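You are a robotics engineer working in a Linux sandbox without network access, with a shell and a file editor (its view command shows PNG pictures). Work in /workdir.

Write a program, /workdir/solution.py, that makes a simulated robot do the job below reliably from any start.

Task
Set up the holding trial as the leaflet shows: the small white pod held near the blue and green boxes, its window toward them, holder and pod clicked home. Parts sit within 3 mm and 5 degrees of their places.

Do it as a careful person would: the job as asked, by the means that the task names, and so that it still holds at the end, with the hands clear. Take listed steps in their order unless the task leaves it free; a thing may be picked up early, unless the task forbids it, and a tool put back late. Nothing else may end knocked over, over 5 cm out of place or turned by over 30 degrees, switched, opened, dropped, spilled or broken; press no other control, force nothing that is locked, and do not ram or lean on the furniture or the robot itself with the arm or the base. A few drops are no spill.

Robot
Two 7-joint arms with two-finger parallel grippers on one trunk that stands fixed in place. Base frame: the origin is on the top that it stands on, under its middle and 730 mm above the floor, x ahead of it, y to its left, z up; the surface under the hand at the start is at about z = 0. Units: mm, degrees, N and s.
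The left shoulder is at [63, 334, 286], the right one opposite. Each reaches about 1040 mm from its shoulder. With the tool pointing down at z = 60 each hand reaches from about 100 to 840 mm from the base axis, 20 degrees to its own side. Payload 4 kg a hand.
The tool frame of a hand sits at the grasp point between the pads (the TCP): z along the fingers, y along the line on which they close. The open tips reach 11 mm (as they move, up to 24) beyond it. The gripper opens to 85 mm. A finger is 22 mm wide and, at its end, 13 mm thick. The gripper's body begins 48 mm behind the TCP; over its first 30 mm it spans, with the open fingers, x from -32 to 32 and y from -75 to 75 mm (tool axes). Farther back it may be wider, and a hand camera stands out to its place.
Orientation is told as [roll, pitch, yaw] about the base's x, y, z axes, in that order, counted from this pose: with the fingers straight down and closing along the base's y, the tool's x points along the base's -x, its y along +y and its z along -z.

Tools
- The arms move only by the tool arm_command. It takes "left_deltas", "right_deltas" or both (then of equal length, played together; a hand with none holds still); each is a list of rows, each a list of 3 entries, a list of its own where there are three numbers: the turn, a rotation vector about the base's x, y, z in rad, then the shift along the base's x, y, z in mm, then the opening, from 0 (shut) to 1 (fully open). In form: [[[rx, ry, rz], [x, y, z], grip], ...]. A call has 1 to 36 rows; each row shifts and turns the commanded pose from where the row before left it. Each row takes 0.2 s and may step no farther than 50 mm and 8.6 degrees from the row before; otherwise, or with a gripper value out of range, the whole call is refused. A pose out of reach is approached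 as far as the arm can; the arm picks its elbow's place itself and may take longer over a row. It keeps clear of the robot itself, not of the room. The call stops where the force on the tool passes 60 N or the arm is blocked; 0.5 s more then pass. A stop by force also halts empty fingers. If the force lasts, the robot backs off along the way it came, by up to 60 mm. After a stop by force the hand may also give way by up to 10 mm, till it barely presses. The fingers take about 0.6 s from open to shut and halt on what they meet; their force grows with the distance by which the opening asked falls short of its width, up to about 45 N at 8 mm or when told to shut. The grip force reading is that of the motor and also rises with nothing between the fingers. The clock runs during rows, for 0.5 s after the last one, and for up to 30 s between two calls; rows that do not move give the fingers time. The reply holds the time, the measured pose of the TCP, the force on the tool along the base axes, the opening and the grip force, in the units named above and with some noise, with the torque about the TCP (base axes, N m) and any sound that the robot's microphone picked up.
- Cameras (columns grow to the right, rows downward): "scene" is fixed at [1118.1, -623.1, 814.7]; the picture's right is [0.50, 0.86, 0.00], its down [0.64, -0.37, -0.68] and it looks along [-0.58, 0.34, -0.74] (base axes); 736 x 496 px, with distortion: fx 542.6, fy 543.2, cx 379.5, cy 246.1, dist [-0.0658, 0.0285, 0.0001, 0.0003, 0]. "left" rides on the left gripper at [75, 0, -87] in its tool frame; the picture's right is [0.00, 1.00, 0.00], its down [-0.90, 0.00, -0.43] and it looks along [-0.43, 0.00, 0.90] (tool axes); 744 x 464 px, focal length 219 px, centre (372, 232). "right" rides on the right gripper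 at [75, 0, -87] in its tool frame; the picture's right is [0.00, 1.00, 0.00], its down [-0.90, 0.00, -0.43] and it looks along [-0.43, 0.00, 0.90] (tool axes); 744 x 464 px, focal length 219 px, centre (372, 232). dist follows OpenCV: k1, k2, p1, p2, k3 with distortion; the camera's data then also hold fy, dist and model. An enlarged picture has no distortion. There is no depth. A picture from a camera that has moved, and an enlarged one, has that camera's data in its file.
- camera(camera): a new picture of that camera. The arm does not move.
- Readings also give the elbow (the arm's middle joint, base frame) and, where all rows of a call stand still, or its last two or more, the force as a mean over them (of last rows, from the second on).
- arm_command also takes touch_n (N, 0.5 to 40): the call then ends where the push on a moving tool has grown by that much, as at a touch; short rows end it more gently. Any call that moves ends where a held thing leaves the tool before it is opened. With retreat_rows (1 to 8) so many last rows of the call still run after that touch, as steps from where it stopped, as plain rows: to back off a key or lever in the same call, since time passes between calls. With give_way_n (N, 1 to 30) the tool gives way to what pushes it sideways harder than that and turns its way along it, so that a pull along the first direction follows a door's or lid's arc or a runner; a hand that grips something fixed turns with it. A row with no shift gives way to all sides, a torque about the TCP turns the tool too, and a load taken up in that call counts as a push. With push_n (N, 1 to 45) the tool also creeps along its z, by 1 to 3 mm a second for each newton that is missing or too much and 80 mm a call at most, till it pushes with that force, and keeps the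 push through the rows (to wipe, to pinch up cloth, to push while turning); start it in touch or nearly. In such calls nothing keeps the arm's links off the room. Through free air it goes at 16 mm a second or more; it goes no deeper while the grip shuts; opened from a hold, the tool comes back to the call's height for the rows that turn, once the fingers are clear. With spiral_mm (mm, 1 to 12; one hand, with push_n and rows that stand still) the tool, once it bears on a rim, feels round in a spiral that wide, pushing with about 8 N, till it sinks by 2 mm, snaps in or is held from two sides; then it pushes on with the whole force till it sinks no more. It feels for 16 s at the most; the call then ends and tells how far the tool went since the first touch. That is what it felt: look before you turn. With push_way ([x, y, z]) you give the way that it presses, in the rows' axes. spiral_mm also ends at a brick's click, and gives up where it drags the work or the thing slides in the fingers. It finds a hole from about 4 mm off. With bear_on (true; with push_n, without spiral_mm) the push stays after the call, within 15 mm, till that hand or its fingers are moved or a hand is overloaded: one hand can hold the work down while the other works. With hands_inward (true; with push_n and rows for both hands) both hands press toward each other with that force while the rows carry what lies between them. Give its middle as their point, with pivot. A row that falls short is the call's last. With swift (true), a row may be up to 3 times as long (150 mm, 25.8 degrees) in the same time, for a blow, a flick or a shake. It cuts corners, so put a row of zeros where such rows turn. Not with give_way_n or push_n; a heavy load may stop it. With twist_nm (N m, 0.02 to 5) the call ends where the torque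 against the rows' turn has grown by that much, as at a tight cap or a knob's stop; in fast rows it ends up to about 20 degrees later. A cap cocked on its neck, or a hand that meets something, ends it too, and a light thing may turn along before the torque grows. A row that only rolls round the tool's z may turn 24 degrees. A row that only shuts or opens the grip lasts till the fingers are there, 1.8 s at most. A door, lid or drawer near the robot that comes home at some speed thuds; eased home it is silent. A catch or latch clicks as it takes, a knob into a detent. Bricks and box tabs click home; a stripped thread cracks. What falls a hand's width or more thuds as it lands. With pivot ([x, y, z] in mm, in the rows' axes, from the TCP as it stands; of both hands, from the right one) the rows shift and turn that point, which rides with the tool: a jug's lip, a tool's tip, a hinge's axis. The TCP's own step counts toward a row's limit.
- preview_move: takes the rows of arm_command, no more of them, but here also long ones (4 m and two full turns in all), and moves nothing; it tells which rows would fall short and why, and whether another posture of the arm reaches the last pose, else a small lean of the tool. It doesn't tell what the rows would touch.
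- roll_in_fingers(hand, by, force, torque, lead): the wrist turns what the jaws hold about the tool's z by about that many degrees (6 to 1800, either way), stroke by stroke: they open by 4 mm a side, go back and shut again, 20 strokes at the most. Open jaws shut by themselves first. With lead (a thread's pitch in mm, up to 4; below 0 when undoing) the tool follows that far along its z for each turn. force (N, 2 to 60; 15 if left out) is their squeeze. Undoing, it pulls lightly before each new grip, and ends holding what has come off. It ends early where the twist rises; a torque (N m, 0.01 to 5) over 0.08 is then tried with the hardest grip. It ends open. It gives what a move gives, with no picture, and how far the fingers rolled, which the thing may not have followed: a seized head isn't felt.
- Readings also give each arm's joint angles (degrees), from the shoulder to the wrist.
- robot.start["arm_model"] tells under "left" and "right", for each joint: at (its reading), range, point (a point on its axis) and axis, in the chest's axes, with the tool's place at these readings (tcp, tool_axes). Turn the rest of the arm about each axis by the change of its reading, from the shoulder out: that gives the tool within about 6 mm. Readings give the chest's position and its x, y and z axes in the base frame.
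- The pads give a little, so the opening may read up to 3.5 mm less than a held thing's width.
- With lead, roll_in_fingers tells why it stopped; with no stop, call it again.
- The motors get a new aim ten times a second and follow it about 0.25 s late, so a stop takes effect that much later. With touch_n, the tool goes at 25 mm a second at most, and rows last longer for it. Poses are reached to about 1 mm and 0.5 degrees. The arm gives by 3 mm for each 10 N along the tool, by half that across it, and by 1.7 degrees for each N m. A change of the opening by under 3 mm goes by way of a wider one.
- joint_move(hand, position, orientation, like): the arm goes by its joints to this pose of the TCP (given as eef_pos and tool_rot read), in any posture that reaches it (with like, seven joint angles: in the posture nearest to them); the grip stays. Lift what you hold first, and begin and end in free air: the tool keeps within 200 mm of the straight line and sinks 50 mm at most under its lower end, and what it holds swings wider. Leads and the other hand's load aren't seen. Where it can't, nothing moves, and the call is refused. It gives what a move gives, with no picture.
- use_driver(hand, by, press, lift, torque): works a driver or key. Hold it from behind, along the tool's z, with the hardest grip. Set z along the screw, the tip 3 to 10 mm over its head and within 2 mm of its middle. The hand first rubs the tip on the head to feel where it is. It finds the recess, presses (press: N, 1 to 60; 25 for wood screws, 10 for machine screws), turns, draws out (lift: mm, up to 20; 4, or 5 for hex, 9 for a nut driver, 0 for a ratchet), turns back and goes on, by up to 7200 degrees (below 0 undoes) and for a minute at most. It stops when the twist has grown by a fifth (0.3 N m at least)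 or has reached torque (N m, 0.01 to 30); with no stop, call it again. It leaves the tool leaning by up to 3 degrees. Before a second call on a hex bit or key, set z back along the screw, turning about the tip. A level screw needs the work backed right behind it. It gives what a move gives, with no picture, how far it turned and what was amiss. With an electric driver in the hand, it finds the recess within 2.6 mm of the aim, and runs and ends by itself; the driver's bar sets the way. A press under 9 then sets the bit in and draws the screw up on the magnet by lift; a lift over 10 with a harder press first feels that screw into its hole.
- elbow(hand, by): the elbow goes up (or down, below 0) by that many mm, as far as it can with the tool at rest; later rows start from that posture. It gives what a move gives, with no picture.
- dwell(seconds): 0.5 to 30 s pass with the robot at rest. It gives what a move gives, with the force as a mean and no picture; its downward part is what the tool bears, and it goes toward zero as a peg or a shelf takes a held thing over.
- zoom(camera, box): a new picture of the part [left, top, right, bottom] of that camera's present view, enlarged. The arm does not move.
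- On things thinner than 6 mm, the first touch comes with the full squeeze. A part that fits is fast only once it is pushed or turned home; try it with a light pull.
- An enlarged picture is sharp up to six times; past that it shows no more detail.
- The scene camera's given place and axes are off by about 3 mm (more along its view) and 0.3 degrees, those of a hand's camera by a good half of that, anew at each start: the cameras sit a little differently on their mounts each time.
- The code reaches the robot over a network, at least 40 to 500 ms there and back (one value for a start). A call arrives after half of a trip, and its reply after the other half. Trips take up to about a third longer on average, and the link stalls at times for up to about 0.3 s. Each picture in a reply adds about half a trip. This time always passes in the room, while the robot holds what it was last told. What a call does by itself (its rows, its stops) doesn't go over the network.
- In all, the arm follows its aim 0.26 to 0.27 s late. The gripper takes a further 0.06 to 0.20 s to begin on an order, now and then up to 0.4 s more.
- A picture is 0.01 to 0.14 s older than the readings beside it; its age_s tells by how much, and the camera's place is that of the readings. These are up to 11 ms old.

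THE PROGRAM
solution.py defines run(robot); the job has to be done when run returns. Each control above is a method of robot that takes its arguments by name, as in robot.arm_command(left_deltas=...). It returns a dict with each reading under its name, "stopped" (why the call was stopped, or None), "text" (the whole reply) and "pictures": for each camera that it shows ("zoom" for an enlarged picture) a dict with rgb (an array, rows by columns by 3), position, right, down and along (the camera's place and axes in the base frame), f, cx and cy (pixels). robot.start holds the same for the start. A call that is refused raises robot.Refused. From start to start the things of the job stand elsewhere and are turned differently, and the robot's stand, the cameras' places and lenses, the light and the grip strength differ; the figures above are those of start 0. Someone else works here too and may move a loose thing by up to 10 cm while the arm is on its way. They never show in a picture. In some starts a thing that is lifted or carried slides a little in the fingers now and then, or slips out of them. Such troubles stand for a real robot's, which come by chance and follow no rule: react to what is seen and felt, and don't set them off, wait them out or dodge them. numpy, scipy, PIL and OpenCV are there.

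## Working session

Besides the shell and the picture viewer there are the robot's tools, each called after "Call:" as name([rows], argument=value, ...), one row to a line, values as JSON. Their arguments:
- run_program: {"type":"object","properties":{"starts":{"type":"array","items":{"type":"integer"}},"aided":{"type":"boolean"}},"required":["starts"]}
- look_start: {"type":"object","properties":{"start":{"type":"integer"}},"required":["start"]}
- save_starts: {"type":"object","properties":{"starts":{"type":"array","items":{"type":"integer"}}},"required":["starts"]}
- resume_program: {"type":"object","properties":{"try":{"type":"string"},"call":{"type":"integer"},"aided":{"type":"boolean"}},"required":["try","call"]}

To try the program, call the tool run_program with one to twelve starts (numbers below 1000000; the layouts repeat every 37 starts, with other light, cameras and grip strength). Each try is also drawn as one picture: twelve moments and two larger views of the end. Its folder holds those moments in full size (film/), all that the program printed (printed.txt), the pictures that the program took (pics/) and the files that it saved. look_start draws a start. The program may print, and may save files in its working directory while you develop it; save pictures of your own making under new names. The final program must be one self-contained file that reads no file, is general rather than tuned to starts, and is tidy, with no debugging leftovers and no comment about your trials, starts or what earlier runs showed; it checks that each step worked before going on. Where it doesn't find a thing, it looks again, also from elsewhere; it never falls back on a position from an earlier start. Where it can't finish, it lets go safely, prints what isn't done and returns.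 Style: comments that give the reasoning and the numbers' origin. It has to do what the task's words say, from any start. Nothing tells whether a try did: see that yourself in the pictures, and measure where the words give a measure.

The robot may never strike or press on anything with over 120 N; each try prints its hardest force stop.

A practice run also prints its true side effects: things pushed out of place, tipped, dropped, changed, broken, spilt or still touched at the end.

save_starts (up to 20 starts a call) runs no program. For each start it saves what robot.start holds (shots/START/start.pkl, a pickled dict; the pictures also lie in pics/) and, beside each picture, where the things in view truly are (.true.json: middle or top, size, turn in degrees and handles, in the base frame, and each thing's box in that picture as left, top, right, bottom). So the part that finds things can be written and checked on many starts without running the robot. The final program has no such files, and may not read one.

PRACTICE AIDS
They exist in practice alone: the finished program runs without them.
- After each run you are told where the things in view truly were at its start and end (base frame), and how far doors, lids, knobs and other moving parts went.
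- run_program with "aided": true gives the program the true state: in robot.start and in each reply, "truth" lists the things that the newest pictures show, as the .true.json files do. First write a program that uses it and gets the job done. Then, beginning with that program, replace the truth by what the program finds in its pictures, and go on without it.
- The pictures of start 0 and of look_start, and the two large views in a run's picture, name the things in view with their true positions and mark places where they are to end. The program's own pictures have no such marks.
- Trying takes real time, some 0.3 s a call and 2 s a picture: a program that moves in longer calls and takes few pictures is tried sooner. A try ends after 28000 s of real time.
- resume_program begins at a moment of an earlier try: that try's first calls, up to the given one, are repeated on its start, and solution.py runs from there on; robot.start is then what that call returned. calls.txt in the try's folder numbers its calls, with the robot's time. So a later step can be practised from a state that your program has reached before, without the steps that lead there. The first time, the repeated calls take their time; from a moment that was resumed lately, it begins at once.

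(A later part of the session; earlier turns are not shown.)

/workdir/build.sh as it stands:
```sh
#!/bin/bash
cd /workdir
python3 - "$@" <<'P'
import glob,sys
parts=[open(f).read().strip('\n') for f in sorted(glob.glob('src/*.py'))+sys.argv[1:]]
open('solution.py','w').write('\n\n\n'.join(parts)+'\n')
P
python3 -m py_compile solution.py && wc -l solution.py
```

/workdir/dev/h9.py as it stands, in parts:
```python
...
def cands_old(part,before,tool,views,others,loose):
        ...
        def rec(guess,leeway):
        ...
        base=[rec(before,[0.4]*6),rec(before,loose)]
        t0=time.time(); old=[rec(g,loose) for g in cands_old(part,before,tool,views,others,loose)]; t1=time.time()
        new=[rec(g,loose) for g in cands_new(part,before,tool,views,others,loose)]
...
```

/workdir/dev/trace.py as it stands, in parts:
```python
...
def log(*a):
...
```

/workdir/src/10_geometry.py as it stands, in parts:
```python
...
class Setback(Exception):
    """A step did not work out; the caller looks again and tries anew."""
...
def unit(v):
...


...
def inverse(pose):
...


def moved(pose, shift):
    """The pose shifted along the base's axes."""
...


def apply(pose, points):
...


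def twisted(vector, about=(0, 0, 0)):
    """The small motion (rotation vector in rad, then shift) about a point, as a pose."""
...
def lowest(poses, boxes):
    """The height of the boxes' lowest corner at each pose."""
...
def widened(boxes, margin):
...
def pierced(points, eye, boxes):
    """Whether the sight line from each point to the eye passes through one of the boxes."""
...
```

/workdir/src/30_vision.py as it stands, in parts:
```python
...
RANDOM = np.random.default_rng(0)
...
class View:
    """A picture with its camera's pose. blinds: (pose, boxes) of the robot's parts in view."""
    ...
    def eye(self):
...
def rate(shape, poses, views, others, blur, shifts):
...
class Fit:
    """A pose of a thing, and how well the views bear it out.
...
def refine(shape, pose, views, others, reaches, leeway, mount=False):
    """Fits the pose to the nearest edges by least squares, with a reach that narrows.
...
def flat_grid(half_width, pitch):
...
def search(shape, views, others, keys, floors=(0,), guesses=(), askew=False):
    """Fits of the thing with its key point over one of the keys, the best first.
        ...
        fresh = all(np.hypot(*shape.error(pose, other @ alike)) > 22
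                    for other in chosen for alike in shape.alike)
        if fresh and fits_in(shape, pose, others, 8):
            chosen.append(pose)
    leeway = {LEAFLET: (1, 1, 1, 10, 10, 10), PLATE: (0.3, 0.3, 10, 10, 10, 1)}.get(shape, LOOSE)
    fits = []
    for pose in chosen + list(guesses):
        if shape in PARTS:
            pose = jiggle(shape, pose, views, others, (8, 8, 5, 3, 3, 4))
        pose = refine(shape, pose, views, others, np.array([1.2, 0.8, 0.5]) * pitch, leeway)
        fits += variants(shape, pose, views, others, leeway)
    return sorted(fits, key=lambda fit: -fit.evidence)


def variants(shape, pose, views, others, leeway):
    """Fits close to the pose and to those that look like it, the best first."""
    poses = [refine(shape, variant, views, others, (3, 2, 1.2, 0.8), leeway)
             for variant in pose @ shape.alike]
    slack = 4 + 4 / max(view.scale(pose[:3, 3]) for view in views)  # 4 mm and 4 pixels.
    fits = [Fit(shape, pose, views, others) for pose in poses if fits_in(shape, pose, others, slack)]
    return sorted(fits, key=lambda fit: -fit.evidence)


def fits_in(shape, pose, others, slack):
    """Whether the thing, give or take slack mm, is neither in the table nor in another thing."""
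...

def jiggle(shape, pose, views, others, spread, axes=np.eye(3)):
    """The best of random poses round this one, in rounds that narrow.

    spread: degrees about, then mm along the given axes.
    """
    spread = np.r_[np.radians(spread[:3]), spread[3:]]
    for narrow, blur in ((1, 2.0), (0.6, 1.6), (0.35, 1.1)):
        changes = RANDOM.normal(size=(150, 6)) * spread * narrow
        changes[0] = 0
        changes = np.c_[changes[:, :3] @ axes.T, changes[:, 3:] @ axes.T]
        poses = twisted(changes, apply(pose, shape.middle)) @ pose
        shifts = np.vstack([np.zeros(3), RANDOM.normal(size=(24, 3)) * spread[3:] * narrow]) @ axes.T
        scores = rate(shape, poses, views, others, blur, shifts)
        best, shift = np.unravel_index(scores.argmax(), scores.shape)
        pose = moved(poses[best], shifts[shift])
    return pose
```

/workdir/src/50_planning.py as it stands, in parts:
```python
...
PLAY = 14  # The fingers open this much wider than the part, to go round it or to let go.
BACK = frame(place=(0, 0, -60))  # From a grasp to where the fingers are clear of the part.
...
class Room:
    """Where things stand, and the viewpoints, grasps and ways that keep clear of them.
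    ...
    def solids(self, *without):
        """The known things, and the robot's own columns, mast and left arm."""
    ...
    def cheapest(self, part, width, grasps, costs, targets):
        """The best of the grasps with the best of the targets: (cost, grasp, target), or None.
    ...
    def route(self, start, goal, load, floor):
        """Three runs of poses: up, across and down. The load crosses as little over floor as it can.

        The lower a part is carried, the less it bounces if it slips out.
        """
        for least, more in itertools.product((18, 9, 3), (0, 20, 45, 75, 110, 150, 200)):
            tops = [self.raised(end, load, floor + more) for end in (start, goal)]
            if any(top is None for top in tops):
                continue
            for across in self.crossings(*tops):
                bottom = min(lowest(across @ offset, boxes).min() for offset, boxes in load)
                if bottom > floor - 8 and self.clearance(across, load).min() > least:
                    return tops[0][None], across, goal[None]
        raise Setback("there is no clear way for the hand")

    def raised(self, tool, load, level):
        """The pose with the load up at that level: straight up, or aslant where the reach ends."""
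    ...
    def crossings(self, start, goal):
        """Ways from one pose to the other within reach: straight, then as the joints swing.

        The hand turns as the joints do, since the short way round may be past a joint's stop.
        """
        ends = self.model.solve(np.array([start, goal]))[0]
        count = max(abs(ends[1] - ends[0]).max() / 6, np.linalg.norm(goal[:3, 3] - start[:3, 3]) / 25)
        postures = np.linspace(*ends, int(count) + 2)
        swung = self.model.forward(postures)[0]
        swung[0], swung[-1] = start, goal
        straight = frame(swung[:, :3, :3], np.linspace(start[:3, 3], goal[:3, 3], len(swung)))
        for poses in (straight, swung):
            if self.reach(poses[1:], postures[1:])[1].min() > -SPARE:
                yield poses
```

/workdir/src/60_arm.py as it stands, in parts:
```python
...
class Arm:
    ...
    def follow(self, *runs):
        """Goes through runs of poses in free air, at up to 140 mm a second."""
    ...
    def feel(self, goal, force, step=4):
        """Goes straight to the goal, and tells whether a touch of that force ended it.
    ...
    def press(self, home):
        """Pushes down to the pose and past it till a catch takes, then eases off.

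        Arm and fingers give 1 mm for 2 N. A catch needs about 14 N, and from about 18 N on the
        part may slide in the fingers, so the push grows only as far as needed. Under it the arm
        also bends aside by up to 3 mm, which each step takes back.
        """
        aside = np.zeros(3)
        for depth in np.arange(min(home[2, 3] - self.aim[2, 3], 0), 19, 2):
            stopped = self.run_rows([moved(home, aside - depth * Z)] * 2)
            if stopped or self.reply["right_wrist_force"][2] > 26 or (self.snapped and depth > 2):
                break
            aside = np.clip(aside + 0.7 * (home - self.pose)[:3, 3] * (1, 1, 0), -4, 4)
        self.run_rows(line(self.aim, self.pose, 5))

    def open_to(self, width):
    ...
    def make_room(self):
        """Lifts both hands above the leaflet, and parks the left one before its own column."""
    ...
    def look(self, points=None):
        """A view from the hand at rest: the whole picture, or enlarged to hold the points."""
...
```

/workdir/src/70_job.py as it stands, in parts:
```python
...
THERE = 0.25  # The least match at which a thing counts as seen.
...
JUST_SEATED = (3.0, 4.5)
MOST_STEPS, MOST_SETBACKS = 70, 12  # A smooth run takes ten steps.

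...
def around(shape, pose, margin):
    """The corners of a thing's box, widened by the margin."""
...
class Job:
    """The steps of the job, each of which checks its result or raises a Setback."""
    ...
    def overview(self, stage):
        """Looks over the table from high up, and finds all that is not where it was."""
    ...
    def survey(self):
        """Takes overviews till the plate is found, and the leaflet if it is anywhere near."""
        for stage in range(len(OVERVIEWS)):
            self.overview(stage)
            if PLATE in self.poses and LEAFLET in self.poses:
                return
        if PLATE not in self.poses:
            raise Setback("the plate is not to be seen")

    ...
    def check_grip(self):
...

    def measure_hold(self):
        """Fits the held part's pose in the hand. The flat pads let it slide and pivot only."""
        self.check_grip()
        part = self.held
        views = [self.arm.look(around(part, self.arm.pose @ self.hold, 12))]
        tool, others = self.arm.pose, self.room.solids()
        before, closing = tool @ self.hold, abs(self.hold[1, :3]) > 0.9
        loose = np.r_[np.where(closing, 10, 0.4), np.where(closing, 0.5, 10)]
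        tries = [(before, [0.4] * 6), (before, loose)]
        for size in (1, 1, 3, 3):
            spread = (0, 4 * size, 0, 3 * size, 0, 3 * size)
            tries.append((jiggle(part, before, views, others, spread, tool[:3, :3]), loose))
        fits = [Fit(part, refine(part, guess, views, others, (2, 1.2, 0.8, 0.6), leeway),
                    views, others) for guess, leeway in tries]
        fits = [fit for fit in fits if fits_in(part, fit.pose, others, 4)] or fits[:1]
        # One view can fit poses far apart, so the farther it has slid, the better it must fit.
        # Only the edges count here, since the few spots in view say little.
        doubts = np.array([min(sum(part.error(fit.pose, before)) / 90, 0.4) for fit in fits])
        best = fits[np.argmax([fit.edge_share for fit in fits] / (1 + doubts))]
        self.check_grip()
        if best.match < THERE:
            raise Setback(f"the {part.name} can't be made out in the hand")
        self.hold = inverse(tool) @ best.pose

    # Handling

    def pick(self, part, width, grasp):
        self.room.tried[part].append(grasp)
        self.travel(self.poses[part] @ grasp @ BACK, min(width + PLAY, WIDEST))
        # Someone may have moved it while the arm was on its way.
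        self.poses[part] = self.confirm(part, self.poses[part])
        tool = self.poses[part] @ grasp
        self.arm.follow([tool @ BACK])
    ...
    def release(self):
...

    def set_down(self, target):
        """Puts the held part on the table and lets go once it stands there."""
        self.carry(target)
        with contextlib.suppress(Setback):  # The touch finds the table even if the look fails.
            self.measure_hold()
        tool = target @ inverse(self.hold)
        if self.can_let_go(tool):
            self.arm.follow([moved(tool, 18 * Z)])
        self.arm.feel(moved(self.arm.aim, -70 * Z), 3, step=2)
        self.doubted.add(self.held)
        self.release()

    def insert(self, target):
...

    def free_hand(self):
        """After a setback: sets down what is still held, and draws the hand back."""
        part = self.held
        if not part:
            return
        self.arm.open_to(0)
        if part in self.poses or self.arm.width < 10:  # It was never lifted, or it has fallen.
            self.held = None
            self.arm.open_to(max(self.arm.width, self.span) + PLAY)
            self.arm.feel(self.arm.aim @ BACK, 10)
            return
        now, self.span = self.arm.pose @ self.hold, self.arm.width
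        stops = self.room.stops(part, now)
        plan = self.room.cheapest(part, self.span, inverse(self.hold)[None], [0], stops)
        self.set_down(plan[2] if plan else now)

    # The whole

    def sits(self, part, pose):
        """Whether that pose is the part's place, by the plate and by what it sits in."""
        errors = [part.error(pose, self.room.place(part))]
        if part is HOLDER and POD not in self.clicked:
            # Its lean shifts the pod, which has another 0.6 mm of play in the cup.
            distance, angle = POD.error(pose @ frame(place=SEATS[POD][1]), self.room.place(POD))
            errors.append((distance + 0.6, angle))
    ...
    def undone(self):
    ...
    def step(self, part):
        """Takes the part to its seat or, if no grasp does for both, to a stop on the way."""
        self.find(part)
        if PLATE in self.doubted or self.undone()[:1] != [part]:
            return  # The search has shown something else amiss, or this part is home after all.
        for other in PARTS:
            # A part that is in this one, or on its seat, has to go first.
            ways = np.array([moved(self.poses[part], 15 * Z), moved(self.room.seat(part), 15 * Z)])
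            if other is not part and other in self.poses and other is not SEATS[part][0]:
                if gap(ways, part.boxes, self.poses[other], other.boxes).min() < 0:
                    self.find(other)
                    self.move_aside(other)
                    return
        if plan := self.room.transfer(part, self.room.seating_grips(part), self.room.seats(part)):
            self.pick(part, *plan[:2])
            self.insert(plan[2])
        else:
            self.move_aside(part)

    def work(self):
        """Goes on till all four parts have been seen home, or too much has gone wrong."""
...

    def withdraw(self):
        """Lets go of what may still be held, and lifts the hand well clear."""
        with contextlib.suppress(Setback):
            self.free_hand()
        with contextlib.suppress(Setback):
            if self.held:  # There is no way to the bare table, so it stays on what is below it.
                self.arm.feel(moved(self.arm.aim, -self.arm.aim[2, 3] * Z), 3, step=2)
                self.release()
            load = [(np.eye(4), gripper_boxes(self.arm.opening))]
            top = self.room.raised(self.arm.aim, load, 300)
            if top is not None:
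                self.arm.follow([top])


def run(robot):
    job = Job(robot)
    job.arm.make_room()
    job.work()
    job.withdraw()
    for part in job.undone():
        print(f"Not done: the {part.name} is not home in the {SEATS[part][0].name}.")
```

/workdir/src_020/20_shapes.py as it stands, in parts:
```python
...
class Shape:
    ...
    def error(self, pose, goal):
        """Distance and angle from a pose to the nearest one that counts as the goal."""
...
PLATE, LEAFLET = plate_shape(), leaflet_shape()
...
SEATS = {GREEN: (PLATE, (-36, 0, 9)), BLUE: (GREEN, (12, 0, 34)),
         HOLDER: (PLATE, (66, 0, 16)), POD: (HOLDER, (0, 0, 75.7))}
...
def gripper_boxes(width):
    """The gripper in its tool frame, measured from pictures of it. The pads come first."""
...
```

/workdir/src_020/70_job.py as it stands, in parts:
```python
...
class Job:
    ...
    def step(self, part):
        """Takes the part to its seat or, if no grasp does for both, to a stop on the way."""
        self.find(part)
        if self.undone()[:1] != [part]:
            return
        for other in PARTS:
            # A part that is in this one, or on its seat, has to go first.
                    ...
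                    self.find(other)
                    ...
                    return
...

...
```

```bash
cd /workdir && python3 - <<'E'
s=open('dev/h9.py').read()
s=s.replace("old=[rec(g,loose) for g in cands_old(part,before,tool,views,others,loose)]","old=[]")
s=s.replace("res=[]","""res=[]
if os.environ.get('GRAZE'):
    _se=View.sees_edges
    def se(self,shape,poses,points,ways,others):
        eyes=apply(inverse(poses),self.eye)[...,None,:]
        return _se(self,shape,poses,points,ways,others)&~pierced(points+12*unit(eyes-points),eyes,widened(shape.boxes,0.3))
    View.sees_edges=se""")
open('dev/h10.py','w').write(s)
E
cp /tmp/h9a.pkl /tmp/h9a0.pkl; cp /tmp/h9b.pkl /tmp/h9b0.pkl
export OMP_NUM_THREADS=1 GRAZE=1; python3 dev/h10.py /tmp/h9a.pkl $(ls runs | grep -E "^023")  > /tmp/a.txt 2>&1 &
python3 dev/h10.py /tmp/h9b.pkl $(ls runs | grep -E "^021") > /tmp/b.txt 2>&1; wait; cat /tmp/a.txt /tmp/b.txt; python3 dev/h9s.py | grep -v "^\['old" | sed 's/np.float64//g'
```

```text
1074 [1.32906148e-06 2.07145761e-01]
['new'] es {'big': 41, 'big_miss': 32, 'real': 9, 'real_miss': 3, 'small': 16, 'small_miss': 6}
['new'] m {'big': 50, 'big_miss': 32, 'real': 14, 'real_miss': 3, 'small': 23, 'small_miss': 6}
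['new'] gm {'big': 47, 'big_miss': 32, 'real': 11, 'real_miss': 3, 'small': 18, 'small_miss': 6}
['new'] gm2 {'big': 45, 'big_miss': 32, 'real': 11, 'real_miss': 3, 'small': 18, 'small_miss': 6}
['new'] gm3 {'big': 45, 'big_miss': 32, 'real': 12, 'real_miss': 3, 'small': 18, 'small_miss': 6}
('small', '023_start37', 27, 'holder', (2.1), (4.9), (0.74), True)
('small', '023_start37', 43, 'pod', (6.7), (8.2), (0.55), True)
('small', '023_start42', 93, 'pod', (5.9), (1.9), (0.4), False)
('real', '023_start68', 29, 'blue box', (16.1), (34.9), (0.31), False)
('small', '023_start68', 29, 'blue box', (16.0), (34.6), (0.31), True)
('real', '023_start68', 30, 'blue box', (6.0), (7.7), (0.75), True)
('real', '023_start68', 32, 'blue box', (5.9), (7.3), (0.7), False)
('small', '023_start68', 32, 'blue box', (5.9), (7.3), (0.7), True)
('real', '023_start68', 33, 'blue box', (5.5), (6.9), (0.68), True)
('real', '023_start68', 35, 'blue box', (5.4), (7.2), (0.72), True)
('small', '023_start68', 35, 'blue box', (5.4), (7.3), (0.73), False)
('real', '023_start68', 36, 'blue box', (6.1), (6.8), (0.67), True)
('small', '023_start68', 36, 'blue box', (6.1), (6.8), (0.67), True)
('real', '023_start68', 38, 'blue box', (5.0), (6.8), (0.71), False)
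('small', '023_start68', 38, 'blue box', (5.0), (6.8), (0.71), False)
('real', '023_start68', 39, 'blue box', (4.9), (6.7), (0.67), True)
('real', '023_start68', 41, 'blue box', (5.2), (6.8), (0.65), True)
('small', '023_start68', 41, 'blue box', (5.4), (6.7), (0.64), True)
('small', '023_start68', 73, 'holder', (4.0), (5.5), (0.56), True)
('small', '023_start70', 27, 'holder', (2.4), (4.0), (0.63), True)
('small', '021_start10', 40, 'pod', (2.5), (10.8), (0.57), False)
('small', '021_start11', 16, 'green box', (4.0), (7.3), (0.59), True)
('small', '021_start32', 100, 'pod', (18.0), (6.4), (0.59), False)
('small', '021_start9', 67, 'holder', (1.9), (3.5), (0.67), True)
('small', '021_start9', 69, 'holder', (38.4), (32.3), (0.0), False)
```

```bash
cd /workdir && grep -h "pop" runs/02[0-3]*/log.txt | wc -l; grep -B3 "heard pop" runs/02[0-3]*/log.txt | grep -E "pop|transfer" | cut -c1-150 | head -30; rm -rf src_023; cp -r src src_023
python3 - <<'E'
import re
def sub(path,old,new):
    s=open(path).read(); assert s.count(old)==1,(path,old,s.count(old)); open(path,'w').write(s.replace(old,new))
v='src/30_vision.py'
s=open(v).read(); i=s.index('def jiggle(')
s=s[:i]+'''def jiggle(shape, pose, views, others):
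    """The best of random poses round this one, in rounds that narrow."""
    for narrow, blur in ((1, 2.0), (0.6, 1.6), (0.35, 1.1)):
        spread = narrow * np.r_[np.radians([8, 8, 5]), 3, 3, 4]  # Degrees about, mm along x, y, z.
        changes = np.vstack([np.zeros(6), RANDOM.normal(size=(149, 6)) * spread])
        poses = twisted(changes, apply(pose, shape.middle)) @ pose
        shifts = np.vstack([np.zeros(3), RANDOM.normal(size=(24, 3)) * spread[3:]])
        scores = rate(shape, poses, views, others, blur, shifts)
        best, shift = np.unravel_index(scores.argmax(), scores.shape)
        pose = moved(poses[best], shifts[shift])
    return pose


def doubt(slide):
    """One view can fit poses far apart, so one that is farther (mm + degrees) must fit better."""
    return 1 + np.minimum(slide / 90, 0.4)


def slides(shape, pose, tool, views, others):
    """The five likeliest poses of a held part. The flat pads let it slide and pivot only."""
    angles = np.arange(-36, 37, 3)
    pivots = np.outer(np.radians(angles), np.r_[tool[:3, 1], 0, 0, 0])
    poses = twisted(pivots, apply(pose, shape.middle)) @ pose
    shifts = flat_grid(24, 2) @ tool[:3, [0, 2, 1]].T
    scores = rate(shape, poses, views, others, 1.3, shifts)
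    scores /= doubt(abs(angles)[:, None] + np.linalg.norm(shifts, axis=1))
    for _ in range(5):
        pivot, shift = np.unravel_index(scores.argmax(), scores.shape)
        yield moved(poses[pivot], shifts[shift])
        apart = np.linalg.norm(shifts - shifts[shift], axis=1)
        scores[np.hypot((angles - angles[pivot])[:, None], apart) < 7] = 0
'''
open(v,'w').write(s)
sub(v,"pose = jiggle(shape, pose, views, others, (8, 8, 5, 3, 3, 4))","pose = jiggle(shape, pose, views, others)")
sub(v,"""    fits = [Fit(shape, pose, views, others) for pose in poses if fits_in(shape, pose, others, slack)]
""","""    poses = [pose for pose in poses if fits_in(shape, pose, others, slack)]
    fits = [Fit(shape, pose, views, others) for pose in poses]
""")
j='src/70_job.py'
s=open(j).read(); a=s.index('    def measure_hold('); b=s.index('    # Handling')
s=s[:a]+'''    def measure_hold(self):
        """Fits the held part's pose in the hand."""
        self.check_grip()
        part = self.held
        views = [self.arm.look(around(part, self.arm.pose @ self.hold, 12))]
        tool, others = self.arm.pose, self.room.solids()
        before, closing = tool @ self.hold, abs(self.hold[1, :3]) > 0.9
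        loose = np.r_[np.where(closing, 10, 0.4), np.where(closing, 0.5, 10)]
        tries = [(before, [0.4] * 6), (before, loose)]
        tries += [(guess, loose) for guess in slides(part, before, tool, views, others)]
        fits = [Fit(part, refine(part, guess, views, others, (2, 1.2, 0.8, 0.6), leeway),
                    views, others) for guess, leeway in tries]
        fits = [fit for fit in fits if fits_in(part, fit.pose, others, 4)] or fits[:1]
        # Only the edges count here, since the few spots in view say little.
        best = max(fits, key=lambda fit: fit.edge_share / doubt(sum(part.error(fit.pose, before))))
        self.check_grip()
        if best.match < THERE:
            raise Setback(f"the {part.name} can't be made out in the hand")
        self.hold = inverse(tool) @ best.pose

'''+s[b:]
open(j,'w').write(s)
sub(j,'''    def set_down(self, target):
        """Puts the held part on the table and lets go once it stands there."""
''','''    def lower(self):
        """Lowers the held part till it bears on something, and lets go."""
        start, height = self.arm.aim, lowest(self.arm.pose @ self.hold, self.held.boxes)
        if not self.arm.feel(moved(start, -(height + 30) * Z), 3, step=2):
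            self.arm.follow([start])
            raise Setback(f"there is nothing under the {self.held.name}")
        self.doubted.add(self.held)
        self.release()

    def set_down(self, target):
        """Puts the held part on the table."""
''')
sub(j,'''        self.arm.feel(moved(self.arm.aim, -70 * Z), 3, step=2)
        self.doubted.add(self.held)
        self.release()
''','''        self.lower()
''')
s=open(j).read(); a=s.index('    def free_hand('); b=s.index('    # The whole')
s=s[:a]+'''    def free_hand(self):
        """After a setback: sets down what is still held, and draws the hand back."""
        for last_try in (False, False, False, True):
            part = self.held
            if not part:
                return
            self.arm.open_to(0)
            if part in self.poses or self.arm.width < 10:  # It was never lifted, or it has fallen.
                self.held = None
                self.arm.open_to(max(self.arm.width, self.span) + PLAY)
                self.arm.feel(self.arm.aim @ BACK, 10)
            elif last_try:  # There is no way to the bare table, so it goes on what is below it.
                self.lower()
            else:
                now, self.span = self.arm.pose @ self.hold, self.arm.width
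                stops = self.room.stops(part, now)
                plan = self.room.cheapest(part, self.span, inverse(self.hold)[None], [0], stops)
                with contextlib.suppress(Setback):
                    self.set_down(plan[2] if plan else now)

'''+s[b:]
a=s.index('    def withdraw(')
s=s[:a]+'''    def withdraw(self):
        """Lets go of what may still be held, and lifts the hand well clear."""
        with contextlib.suppress(Setback):
            self.free_hand()
            load = [(np.eye(4), gripper_boxes(self.arm.opening))]
            top = self.room.raised(self.arm.aim, load, 300)
            if top is not None:
                self.arm.follow([top])


def run(robot):
    job = Job(robot)
    try:
        job.arm.make_room()
        job.work()
    finally:
        job.withdraw()
        for part in job.undone():
            print(f"Not done: the {part.name} is not home in the {SEATS[part][0].name}.")
'''
open(j,'w').write(s)
sub(j,'''                self.overview(stage)
        raise Setback(f"the {part.name} is not to be found")''','''                self.overview(stage)
            if PLATE in self.doubted:
                raise Setback("the plate has moved")
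        raise Setback(f"the {part.name} is not to be found")''')
sub(j,"if PLATE in self.doubted or self.undone()[:1] != [part]:","if self.undone()[:1] != [part]:")
sub(j,"MOST_STEPS, MOST_SETBACKS = 70, 12 ","MOST_STEPS, MOST_SETBACKS = 120, 20 ")
p='src/50_planning.py'
sub(p,'''        """Three runs of poses: up, across and down. The load crosses as little over floor as it can.

        The lower a part is carried, the less it bounces if it slips out.
''','''        """Three runs of poses: up, across and down.

        The load crosses as little above the floor level as it can: the lower a part is
        carried, the less it bounces if it slips out.
''')
sub(p,'''        count = max(abs(ends[1] - ends[0]).max() / 6, np.linalg.norm(goal[:3, 3] - start[:3, 3]) / 25)
        postures = np.linspace(*ends, int(count) + 2)
''','''        swing, distance = abs(ends[1] - ends[0]).max(), np.linalg.norm((goal - start)[:3, 3])
        postures = np.linspace(*ends, int(max(swing / 6, distance / 25)) + 2)
''')
E
awk 'length>100{print FILENAME": "FNR": "length}' src/*.py; ./build.sh dev/trace.py
```

```text
16
runs/020_start14/log.txt- 357.6 c167   transfer w45 tilt 2->0 tip [ 0.  0. 71.] to (472.8,-239.4,72.5) y134.9 t0.0 q [[11, 30, 0, 106, -2, 44, -54], [
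runs/020_start14/log.txt: 380.8 c177     arm_command {} heard pop stopped in row 3 : the held thing left the tool; the comma [474.2, -242.3, 139.7] w 
runs/020_start3/log.txt- 365.0 c161   transfer w45 tilt 2->0 tip [ 0.  0. 71.] to (543.4,-310.2,72.5) y135.1 t0.0 q [[1, 37, 0, 93, -1, 52, -46], [2, 
runs/020_start3/log.txt: 389.2 c171     arm_command {} heard pop None [546.0, -311.6, 140.8] w 44.9 
runs/020_start3/log.txt- 442.7 c202   transfer w45 tilt 1->0 tip [ 0.  0. 71.] to (543.4,-310.2,72.5) y135.1 t0.0 q [[2, 37, 0, 93, 0, 51, 133], [2, 3
runs/020_start3/log.txt: 462.3 c212     arm_command {} heard pop None [544.6, -312.4, 140.5] w 45.3 
runs/020_start3/log.txt- 512.4 c241   transfer w45 tilt 1->0 tip [ 0.  0. 71.] to (543.4,-310.2,72.5) y135.1 t0.0 q [[2, 37, 0, 93, 0, 51, 133], [2, 3
runs/020_start3/log.txt: 533.7 c251     arm_command {} heard pop None [547.3, -310.8, 140.1] w 44.8 
runs/020_start3/log.txt- 587.9 c283   transfer w45 tilt 2->0 tip [ 0.  0. 71.] to (543.4,-310.2,72.5) y135.1 t0.0 q [[2, 37, 0, 92, -1, 52, 134], [2, 
runs/020_start3/log.txt: 609.7 c293     arm_command {} heard pop None [545.8, -311.5, 141.5] w 45.3 
runs/020_start3/log.txt- 661.0 c323   transfer w45 tilt 1->0 tip [ 0.  0. 71.] to (543.4,-310.2,72.5) y135.1 t0.0 q [[2, 37, 0, 93, -1, 51, 134], [2, 
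runs/020_start3/log.txt: 681.7 c333     arm_command {} heard pop None [545.7, -312.1, 141.4] w 44.7 
runs/020_start3/log.txt- 734.0 c364   transfer w45 tilt 2->0 tip [ 0.  0. 71.] to (543.4,-310.2,72.5) y135.1 t0.0 q [[2, 37, 0, 93, -1, 52, 134], [2, 
runs/020_start3/log.txt: 754.3 c374     arm_command {} heard pop None [546.8, -311.1, 141.0] w 44.7 
runs/020_start3/log.txt- 830.7 c420   transfer w45 tilt 2->0 tip [ 0.  0. 71.] to (543.4,-310.2,72.5) y135.1 t0.0 q [[2, 37, 0, 93, -1, 51, 134], [2, 
runs/020_start3/log.txt: 851.2 c430     arm_command {} heard pop None [547.9, -311.4, 140.0] w 44.8 
runs/020_start3/log.txt- 900.9 c460   transfer w45 tilt 1->0 tip [ 0.  0. 71.] to (543.4,-310.2,72.5) y135.1 t0.0 q [[2, 37, 0, 93, 0, 51, -47], [2, 3
runs/020_start3/log.txt: 916.6 c469     arm_command {} heard pop None [545.3, -311.2, 141.3] w 44.8 
runs/020_start3/log.txt- 965.3 c498   transfer w45 tilt 1->0 tip [ 0.  0. 71.] to (543.4,-310.2,72.5) y135.1 t0.0 q [[2, 37, 0, 93, -1, 51, -47], [2, 
runs/020_start3/log.txt: 987.9 c508     arm_command {} heard pop None [545.7, -311.6, 140.7] w 44.5 
runs/020_start32/log.txt: 666.5 c317     arm_command {} heard pop None [481.7, -246.7, 149.3] w 38.1 
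runs/021_start10/log.txt- 535.4 c257   transfer w38 tilt 2->1 tip [-10.  -0.  28.] to (545.1,-310.9,122.1) y135.1 t0.8 q [[1, 35, 0, 89, -1, 57, 135],
runs/021_start10/log.txt: 552.9 c266     arm_command {} heard pop None [551.1, -320.7, 174.1] w 38.1 
runs/021_start11/log.txt- 565.5 c257   transfer w38 tilt 0->0 tip [-10.   0.  28.] to (544.3,-311.4,122.3) y134.9 t0.4 q [[2, 34, 0, 91, 0, 55, -47], 
runs/021_start11/log.txt: 586.8 c267     arm_command {} heard pop None [550.3, -316.0, 172.8] w 38.1 
runs/022_start17/log.txt- 432.6 c175   transfer w45 tilt 1->0 tip [ 0.  0. 71.] to (543.3,-310.3,72.5) y135.1 t0.0 q [[1, 36, 0, 94, -1, 50, -46], [2,
runs/022_start17/log.txt: 451.2 c185     arm_command {} heard pop None [544.9, -311.1, 139.0] w 45.1 
runs/023_start42/log.txt- 799.3 c333   transfer w45 tilt 1->0 tip [ 0.  0. 71.] to (543.4,-310.2,72.5) y135.0 t0.0 q [[2, 37, 0, 94, -1, 50, -46], [2,
runs/023_start42/log.txt: 816.8 c342     arm_command {} heard pop None [546.3, -311.0, 140.0] w 44.5 
runs/023_start67/log.txt- 618.7 c284   transfer w38 tilt 1->1 tip [-10.  -0.  28.] to (544.2,-311.1,121.8) y134.8 t0.6 q [[1, 34, 0, 90, -1, 56, 135],
1814 solution.py
```

```bash
cd /workdir && python3 - <<'E'
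def sub(path,old,new):
    s=open(path).read(); assert s.count(old)==1,(path,old,s.count(old)); open(path,'w').write(s.replace(old,new))
sub('src/60_arm.py','''        also bends aside by up to 3 mm, which each step takes back.
        """
        aside = np.zeros(3)
        for depth in np.arange(min(home[2, 3] - self.aim[2, 3], 0), 19, 2):
''','''        also bends aside by up to 3 mm; each step takes that back, and is short while it lasts.
        """
        aside, depth = np.zeros(3), min(home[2, 3] - self.aim[2, 3], 0)
        while depth < 19:
''')
sub('src/60_arm.py','''            aside = np.clip(aside + 0.7 * (home - self.pose)[:3, 3] * (1, 1, 0), -4, 4)
''','''            off = (self.pose - home)[:3, 3] * (1, 1, 0)
            aside = np.clip(aside - 0.7 * off, -4, 4)
            depth += 2 if np.linalg.norm(off) < 0.7 else 0.6
''')
E
./build.sh dev/trace.py; cat > dev/x8.py <<'E'
# test of the let-go path: no route is found while a part is held
_route=Room.route
def route(self,start,goal,load,floor):
    if STATE['job'].held: raise Setback("there is no clear way for the hand")
    return _route(self,start,goal,load,floor)
Room.route=route
MOST_SETBACKS=2
E
./build.sh dev/trace.py dev/x8.py
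```

```text
1816 solution.py
1825 solution.py
```

Call:
run_program(starts=[12], aided=true)

```text
start 12: the program ran to its end; ended at 271 s after 111 calls; force stops 0; side effects: none; picture: runs/024_start12/film.png
truly, at the start (base frame, mm): green trial box middle [696.0, -397.0, 21.0], turned -87.0 degrees; blue trial box middle [577.0, -462.0, 31.0], turned -108.0 degrees; pod holder middle [225.0, -261.0, 57.0], turned -127.0 degrees; small white pod middle [480.0, -106.0, 30.0], turned 93.0 degrees; leaflet middle [388.0, -527.0, 133.0], turned 148.0 degrees; parts mat middle [339.0, -127.0, 2.0], turned 135.0 degrees; trial plate middle [520.0, -286.0, 17.0], turned 135.0 degrees
truly, at the end (base frame, mm): green trial box middle [711.0, -487.0, 21.0], turned -87.0 degrees; blue trial box middle [577.0, -462.0, 31.0], turned -108.0 degrees; pod holder middle [225.0, -261.0, 57.0], turned -127.0 degrees; small white pod middle [480.0, -106.0, 30.0], turned 93.0 degrees; leaflet middle [388.0, -527.0, 133.0], turned 148.0 degrees; trial plate middle [520.0, -286.0, 17.0], turned 135.0 degrees
Setback: the green box is not where it should be
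Setback: there is no clear way for the hand
Not done: the green box is not home in the plate.
Not done: the blue box is not home in the green box.
Not done: the holder is not home in the plate.
Not done: the pod is not home in the holder.
```

```bash
cd /workdir && ./build.sh dev/trace.py && cat > dev/err.py <<'E'
# end errors of traced aided runs against the nominal places from the true plate pose
import re,glob,sys,ast,numpy as np
NOM={'green':(-36,30),'blue ':(-24,74),'holde':(66,72.5),'pod':(66,121.7)}
for pat in sys.argv[1:]:
  for f in sorted(glob.glob(f'/workdir/runs/{pat}*/log.txt')):
    t=open(f).read(); m=re.search(r'([\d.]+) c(\d+) END (\{.*\}) undone (\[.*?\])',t)
    if not m: print(f,'NO END'); continue
    d=ast.literal_eval(m[3]); s=''
    if 'plate' in d:
      (px,py,_),yaw,_=d['plate']; u=np.array([np.cos(np.radians(yaw)),np.sin(np.radians(yaw))])
      for k,(a,z) in NOM.items():
        c,y,tl=d[k]; e=np.linalg.norm(np.r_[np.array(c[:2])-(px,py)-a*u,c[2]-z]); dy=(y-yaw+90)%180-90 if k=='blue ' else (y-yaw+180)%360-180
        s+=f' {k} {e:.1f}/{dy:+.0f}/{tl}'
    print(f.split('/')[3],m[1],s,m[4],'setb',t.count('SETBACK'),'drops',t.count('left the tool; the comm ['),'pops',t.count('heard pop'),'phF',t.count('push_home False'),'TRACEBACK' if 'Traceback' in t else '')
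E
python3 dev/err.py 023
```

```text
1816 solution.py
023_start37 579.1  green 0.7/+0/0 blue  0.0/+0/0 holde 0.9/+0/1 pod 1.8/+0/1 [] setb 0 drops 0 pops 0 phF 0 
023_start40 556.0  green 0.6/+0/0 blue  1.0/+0/0 holde 0.9/+0/1 pod 1.8/+0/1 [] setb 0 drops 0 pops 0 phF 0 
023_start42 1372.8  green 0.8/+0/0 blue  1.0/+0/0 holde 0.9/+1/0 pod 0.8/+0/0 [] setb 4 drops 1 pops 1 phF 0 
023_start46 757.2  green 0.0/+0/0 blue  1.0/+0/0 holde 0.5/+0/1 pod 1.4/+0/1 [] setb 1 drops 0 pops 0 phF 0 
023_start50 647.2  green 0.7/+0/0 blue  1.0/+0/0 holde 1.6/-1/0 pod 1.5/+0/0 [] setb 0 drops 0 pops 0 phF 0 
023_start51 692.5  green 0.6/+0/0 blue  1.4/+0/0 holde 1.5/+0/0 pod 1.5/+0/0 [] setb 1 drops 0 pops 0 phF 0 
023_start59 1481.4  green 0.7/+0/0 blue  1.4/+0/0 holde 0.7/+0/0 pod 0.6/+1/0 [] setb 7 drops 2 pops 0 phF 0 
023_start63 554.8  green 0.7/+0/0 blue  0.0/+0/0 holde 0.7/+0/0 pod 0.8/+0/0 [] setb 0 drops 0 pops 0 phF 0 
023_start67 704.1  green 0.8/+0/0 blue  1.0/+0/0 holde 0.9/+0/1 pod 1.0/+0/1 [] setb 0 drops 0 pops 1 phF 0 
023_start68 1256.0  green 0.7/+0/0 blue  0.0/+1/0 holde 0.7/+1/0 pod 1.4/+0/0 [] setb 3 drops 1 pops 0 phF 3 
023_start69 485.9  green 0.6/+0/0 blue  1.0/+0/0 holde 0.9/+0/0 pod 1.0/+1/0 [] setb 0 drops 0 pops 0 phF 0 
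023_start70 507.5  green 0.7/+0/0 blue  1.0/+0/0 holde 0.7/+0/1 pod 1.0/+0/1 [] setb 0 drops 0 pops 0 phF 0 
```

Call:
run_program(starts=[74,77,79,91,104,105,109,84,85,102,110,78], aided=true)

```text
start 74: the program ran to its end; ended at 654 s after 309 calls; force stops 0; side effects: none; picture: runs/025_start74/film.png
truly, at the start (base frame, mm): green trial box middle [679.0, -628.0, 21.0], turned -26.0 degrees; blue trial box middle [534.0, -555.0, 31.0], turned -162.0 degrees; pod holder middle [298.0, -176.0, 17.0], turned 91.0 degrees; small white pod middle [516.0, -119.0, 14.0], turned -149.0 degrees; leaflet middle [345.0, -588.0, 133.0], turned 136.0 degrees; parts mat middle [400.0, -221.0, 2.0], turned 136.0 degrees; trial plate middle [590.0, -357.0, 17.0], turned 135.0 degrees
truly, at the end (base frame, mm): green trial box middle [615.0, -383.0, 30.0], turned 135.0 degrees; blue trial box middle [606.0, -374.0, 74.0], turned -45.0 degrees; pod holder middle [544.0, -310.0, 73.0], turned 135.0 degrees; small white pod middle [544.0, -310.0, 122.0], turned 135.0 degrees; trial plate middle [590.0, -357.0, 17.0], turned 135.0 degrees; parts mat middle [400.0, -221.0, 2.0], turned 136.0 degrees; leaflet middle [345.0, -588.0, 133.0], turned 136.0 degrees
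Setback: the green box is not where it should be

start 77: the program ran to its end; ended at 575 s after 270 calls; force stops 0; side effects: none; picture: runs/025_start77/film.png
truly, at the start (base frame, mm): green trial box middle [716.0, -490.0, 21.0], turned 24.0 degrees; blue trial box middle [633.0, -598.0, 31.0], turned -29.0 degrees; pod holder middle [392.0, -352.0, 57.0], turned 128.0 degrees; small white pod middle [465.0, -226.0, 14.0], turned -114.0 degrees; leaflet middle [338.0, -558.0, 133.0], turned 138.0 degrees; parts mat middle [381.0, -189.0, 2.0], turned 138.0 degrees; trial plate middle [590.0, -357.0, 17.0], turned 135.0 degrees
truly, at the end (base frame, mm): green trial box middle [616.0, -383.0, 30.0], turned 135.0 degrees; blue trial box middle [608.0, -374.0, 74.0], turned -45.0 degrees; pod holder middle [544.0, -311.0, 73.0], turned 135.0 degrees; small white pod middle [545.0, -312.0, 122.0], turned 135.0 degrees; trial plate middle [590.0, -357.0, 17.0], turned 135.0 degrees; leaflet middle [338.0, -558.0, 133.0], turned 138.0 degrees; parts mat middle [381.0, -189.0, 2.0], turned 138.0 degrees

start 79: the program ran to its end; ended at 867 s after 363 calls; force stops 0; side effects: none; picture: runs/025_start79/film.png
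truly, at the start (base frame, mm): green trial box middle [768.0, -532.0, 21.0], turned -43.0 degrees; blue trial box middle [607.0, -647.0, 31.0], turned 93.0 degrees; pod holder middle [315.0, -197.0, 61.0], turned 43.0 degrees; small white pod middle [337.0, -96.0, 14.0], turned -59.0 degrees; leaflet middle [291.0, -516.0, 133.0], turned 137.0 degrees; parts mat middle [354.0, -210.0, 2.0], turned 125.0 degrees; trial plate middle [590.0, -357.0, 17.0], turned 135.0 degrees
truly, at the end (base frame, mm): green trial box middle [616.0, -383.0, 30.0], turned 135.0 degrees; blue trial box middle [607.0, -375.0, 74.0], turned 135.0 degrees; pod holder middle [543.0, -310.0, 73.0], turned 135.0 degrees; small white pod middle [543.0, -310.0, 123.0], turned 135.0 degrees; trial plate middle [590.0, -357.0, 17.0], turned 135.0 degrees; parts mat middle [354.0, -210.0, 2.0], turned 125.0 degrees; leaflet middle [291.0, -516.0, 133.0], turned 137.0 degrees
Setback: stopped in row 20 (right hand): the held thing left the tool; the commanded pose is now the measured one

start 91: the program ran to its end; ended at 702 s after 359 calls; force stops 0; side effects: none; picture: runs/025_start91/film.png
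truly, at the start (base frame, mm): green trial box middle [759.0, -527.0, 21.0], turned 34.0 degrees; blue trial box middle [602.0, -574.0, 31.0], turned -180.0 degrees; pod holder middle [425.0, -193.0, 61.0], turned -101.0 degrees; small white pod middle [542.0, -174.0, 33.0], turned 166.0 degrees; leaflet middle [314.0, -514.0, 133.0], turned 136.0 degrees; parts mat middle [436.0, -140.0, 2.0], turned 107.0 degrees; trial plate middle [590.0, -357.0, 17.0], turned 135.0 degrees
truly, at the end (base frame, mm): green trial box middle [616.0, -382.0, 30.0], turned 135.0 degrees; blue trial box middle [607.0, -373.0, 74.0], turned -45.0 degrees; pod holder middle [544.0, -310.0, 73.0], turned 135.0 degrees; small white pod middle [545.0, -311.0, 122.0], turned 135.0 degrees; trial plate middle [590.0, -357.0, 17.0], turned 135.0 degrees; leaflet middle [314.0, -514.0, 133.0], turned 136.0 degrees; parts mat middle [436.0, -140.0, 2.0], turned 107.0 degrees
Setback: stopped in row 22 (right hand): the held thing left the tool; the commanded pose is now the measured one
Setback: the blue box is not where it should be

start 104: the program ran to its end; ended at 544 s after 278 calls; force stops 0; side effects: none; picture: runs/025_start104/film.png
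truly, at the start (base frame, mm): green trial box middle [784.0, -489.0, 21.0], turned -167.0 degrees; blue trial box middle [652.0, -545.0, 31.0], turned 97.0 degrees; pod holder middle [461.0, -399.0, 57.0], turned 70.0 degrees; small white pod middle [472.0, -278.0, 23.0], turned -45.0 degrees; leaflet middle [363.0, -543.0, 133.0], turned 136.0 degrees; trial plate middle [590.0, -357.0, 17.0], turned 135.0 degrees; parts mat middle [413.0, -210.0, 2.0], turned 127.0 degrees
truly, at the end (base frame, mm): green trial box middle [616.0, -383.0, 30.0], turned 135.0 degrees; blue trial box middle [608.0, -375.0, 74.0], turned -45.0 degrees; pod holder middle [544.0, -311.0, 73.0], turned 135.0 degrees; small white pod middle [545.0, -312.0, 122.0], turned 135.0 degrees; trial plate middle [590.0, -357.0, 17.0], turned 135.0 degrees; parts mat middle [413.0, -210.0, 2.0], turned 127.0 degrees; leaflet middle [363.0, -543.0, 133.0], turned 136.0 degrees

start 105: the program ran to its end; ended at 846 s after 404 calls; force stops 0; side effects: none; picture: runs/025_start105/film.png
truly, at the start (base frame, mm): green trial box middle [794.0, -453.0, 21.0], turned 66.0 degrees; blue trial box middle [703.0, -614.0, 31.0], turned 44.0 degrees; pod holder middle [421.0, -281.0, 21.0], turned -131.0 degrees; small white pod middle [484.0, -126.0, 34.0], turned -19.0 degrees; leaflet middle [339.0, -521.0, 133.0], turned 134.0 degrees; parts mat middle [386.0, -153.0, 2.0], turned 133.0 degrees; trial plate middle [590.0, -357.0, 17.0], turned 135.0 degrees
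truly, at the end (base frame, mm): green trial box middle [616.0, -383.0, 30.0], turned 135.0 degrees; blue trial box middle [608.0, -374.0, 74.0], turned 135.0 degrees; pod holder middle [543.0, -310.0, 73.0], turned 135.0 degrees; small white pod middle [544.0, -311.0, 122.0], turned 135.0 degrees; trial plate middle [590.0, -357.0, 17.0], turned 135.0 degrees; leaflet middle [339.0, -521.0, 133.0], turned 134.0 degrees; parts mat middle [386.0, -153.0, 2.0], turned 133.0 degrees
Setback: stopped in row 8 (right hand): the held thing left the tool; the commanded pose is now the measured one
Setback: stopped in row 24 (right hand): the held thing left the tool; the commanded pose is now the measured one

start 109: the program ran to its end; ended at 899 s after 435 calls; force stops 0; side effects: none; picture: runs/025_start109/film.png
truly, at the start (base frame, mm): green trial box middle [628.0, -221.0, 21.0], turned 136.0 degrees; blue trial box middle [712.0, -501.0, 31.0], turned 29.0 degrees; pod holder middle [447.0, -271.0, 61.0], turned 163.0 degrees; small white pod middle [414.0, -78.0, 30.0], turned -165.0 degrees; leaflet middle [441.0, -602.0, 133.0], turned 151.0 degrees; parts mat middle [457.0, -183.0, 2.0], turned 136.0 degrees; trial plate middle [590.0, -357.0, 17.0], turned 135.0 degrees
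truly, at the end (base frame, mm): green trial box middle [616.0, -382.0, 30.0], turned 135.0 degrees; blue trial box middle [607.0, -373.0, 74.0], turned 135.0 degrees; pod holder middle [544.0, -311.0, 73.0], turned 135.0 degrees; small white pod middle [544.0, -311.0, 123.0], turned 135.0 degrees; trial plate middle [590.0, -357.0, 17.0], turned 135.0 degrees; parts mat middle [457.0, -183.0, 2.0], turned 136.0 degrees; leaflet middle [441.0, -602.0, 133.0], turned 151.0 degrees
Setback: stopped in row 7 (right hand): the held thing left the tool; the commanded pose is now the measured one
Setback: stopped in row 3 (right hand): the held thing left the tool; the commanded pose is now the measured one
Setback: the holder is not squarely between the fingers

start 84: the program ran to its end; ended at 4534 s after 1958 calls; force stops 13, the hardest at 81 N; side effects: ht pod on the floor; picture: runs/025_start84/film.png
truly, at the start (base frame, mm): green trial box middle [816.0, -534.0, 21.0], turned 163.0 degrees; blue trial box middle [610.0, -612.0, 31.0], turned 105.0 degrees; pod holder middle [462.0, -223.0, 61.0], turned -92.0 degrees; small white pod middle [619.0, -216.0, 30.0], turned -144.0 degrees; leaflet middle [330.0, -500.0, 133.0], turned 144.0 degrees; parts mat middle [453.0, -194.0, 2.0], turned 122.0 degrees; trial plate middle [590.0, -357.0, 17.0], turned 135.0 degrees
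truly, at the end (base frame, mm): green trial box middle [616.0, -382.0, 30.0], turned 135.0 degrees; blue trial box middle [607.0, -373.0, 74.0], turned -45.0 degrees; pod holder middle [544.0, -310.0, 73.0], turned 135.0 degrees; index card pack middle [-50.0, 187.0, 53.0], turned -29.0 degrees
Setback: the blue box is not where it should be
Setback: stopped in row 13 (right hand): the held thing left the tool; the commanded pose is now the measured one
Setback: the pod can't be seen from close by
Setback: the pod is not where it should be
Setback: the pod is not where it should be
Setback: the pod is not squarely between the fingers
Setback: the pod is not where it should be
Setback: the pod is not where it should be
Setback: the pod is not where it should be
Setback: the pod is not squarely between the fingers
Setback: the pod is not where it should be
Setback: the pod is not squarely between the fingers
Setback: there is no clear way for the hand
Setback: the pod can't be gripped where it is
Setback: the pod can't be gripped where it is
Setback: the pod can't be gripped where it is
Setback: the pod can't be gripped where it is
Setback: the pod can't be gripped where it is
Setback: the pod can't be gripped where it is
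Setback: the pod is not where it should be
Not done: the blue box is not home in the green box.
Not done: the holder is not home in the plate.
Not done: the pod is not home in the holder.

start 85: the program ran to its end; ended at 480 s after 234 calls; force stops 0; side effects: none; picture: runs/025_start85/film.png
truly, at the start (base frame, mm): green trial box middle [784.0, -648.0, 21.0], turned 138.0 degrees; blue trial box middle [665.0, -560.0, 31.0], turned 116.0 degrees; pod holder middle [398.0, -313.0, 57.0], turned -120.0 degrees; small white pod middle [503.0, -71.0, 34.0], turned -112.0 degrees; leaflet middle [378.0, -553.0, 133.0], turned 145.0 degrees; parts mat middle [462.0, -148.0, 2.0], turned 132.0 degrees; trial plate middle [590.0, -357.0, 17.0], turned 135.0 degrees
truly, at the end (base frame, mm): green trial box middle [616.0, -383.0, 30.0], turned 135.0 degrees; blue trial box middle [608.0, -374.0, 74.0], turned -45.0 degrees; pod holder middle [543.0, -310.0, 73.0], turned 135.0 degrees; small white pod middle [543.0, -310.0, 123.0], turned 135.0 degrees; parts mat middle [462.0, -148.0, 2.0], turned 132.0 degrees; trial plate middle [590.0, -357.0, 17.0], turned 135.0 degrees; leaflet middle [378.0, -553.0, 133.0], turned 145.0 degrees

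start 102: the program ran to its end; ended at 722 s after 352 calls; force stops 0; side effects: none; picture: runs/025_start102/film.png
truly, at the start (base frame, mm): green trial box middle [866.0, -494.0, 21.0], turned 65.0 degrees; blue trial box middle [697.0, -626.0, 31.0], turned 60.0 degrees; pod holder middle [496.0, -367.0, 17.0], turned 119.0 degrees; small white pod middle [519.0, -193.0, 34.0], turned 4.0 degrees; leaflet middle [360.0, -568.0, 133.0], turned 140.0 degrees; trial plate middle [661.0, -428.0, 17.0], turned 135.0 degrees; parts mat middle [523.0, -231.0, 2.0], turned 111.0 degrees
truly, at the end (base frame, mm): green trial box middle [686.0, -454.0, 30.0], turned 135.0 degrees; blue trial box middle [678.0, -446.0, 74.0], turned 135.0 degrees; pod holder middle [614.0, -381.0, 73.0], turned 135.0 degrees; small white pod middle [614.0, -381.0, 123.0], turned 135.0 degrees; trial plate middle [661.0, -428.0, 17.0], turned 135.0 degrees; parts mat middle [523.0, -231.0, 2.0], turned 111.0 degrees; leaflet middle [360.0, -568.0, 133.0], turned 140.0 degrees
Setback: the green box is not squarely between the fingers
Setback: stopped in row 7 (right hand): the held thing left the tool; the commanded pose is now the measured one

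start 110: the program ran to its end; ended at 512 s after 229 calls; force stops 0; side effects: none; picture: runs/025_start110/film.png
truly, at the start (base frame, mm): green trial box middle [847.0, -468.0, 21.0], turned 173.0 degrees; blue trial box middle [650.0, -566.0, 31.0], turned 58.0 degrees; pod holder middle [389.0, -399.0, 57.0], turned -177.0 degrees; small white pod middle [500.0, -149.0, 34.0], turned 178.0 degrees; leaflet middle [334.0, -591.0, 133.0], turned 135.0 degrees; parts mat middle [431.0, -184.0, 2.0], turned 126.0 degrees; trial plate middle [590.0, -357.0, 17.0], turned 135.0 degrees
truly, at the end (base frame, mm): green trial box middle [616.0, -382.0, 30.0], turned 135.0 degrees; blue trial box middle [607.0, -374.0, 74.0], turned 135.0 degrees; pod holder middle [543.0, -310.0, 74.0], turned 135.0 degrees; small white pod middle [544.0, -310.0, 123.0], turned 135.0 degrees; trial plate middle [590.0, -357.0, 17.0], turned 135.0 degrees; leaflet middle [334.0, -591.0, 133.0], turned 135.0 degrees; parts mat middle [431.0, -184.0, 2.0], turned 126.0 degrees

start 78: the program ran to its end; ended at 499 s after 233 calls; force stops 0; side effects: none; picture: runs/025_start78/film.png
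truly, at the start (base frame, mm): green trial box middle [795.0, -460.0, 21.0], turned 137.0 degrees; blue trial box middle [563.0, -480.0, 31.0], turned 37.0 degrees; pod holder middle [324.0, -211.0, 61.0], turned -151.0 degrees; small white pod middle [638.0, -239.0, 30.0], turned 173.0 degrees; leaflet middle [313.0, -556.0, 133.0], turned 136.0 degrees; parts mat middle [362.0, -212.0, 2.0], turned 143.0 degrees; trial plate middle [590.0, -357.0, 17.0], turned 135.0 degrees
truly, at the end (base frame, mm): green trial box middle [616.0, -383.0, 30.0], turned 135.0 degrees; blue trial box middle [608.0, -375.0, 74.0], turned 135.0 degrees; pod holder middle [543.0, -310.0, 73.0], turned 135.0 degrees; small white pod middle [544.0, -311.0, 122.0], turned 135.0 degrees; trial plate middle [590.0, -357.0, 17.0], turned 135.0 degrees; parts mat middle [362.0, -212.0, 2.0], turned 143.0 degrees; leaflet middle [313.0, -556.0, 133.0], turned 136.0 degrees
```

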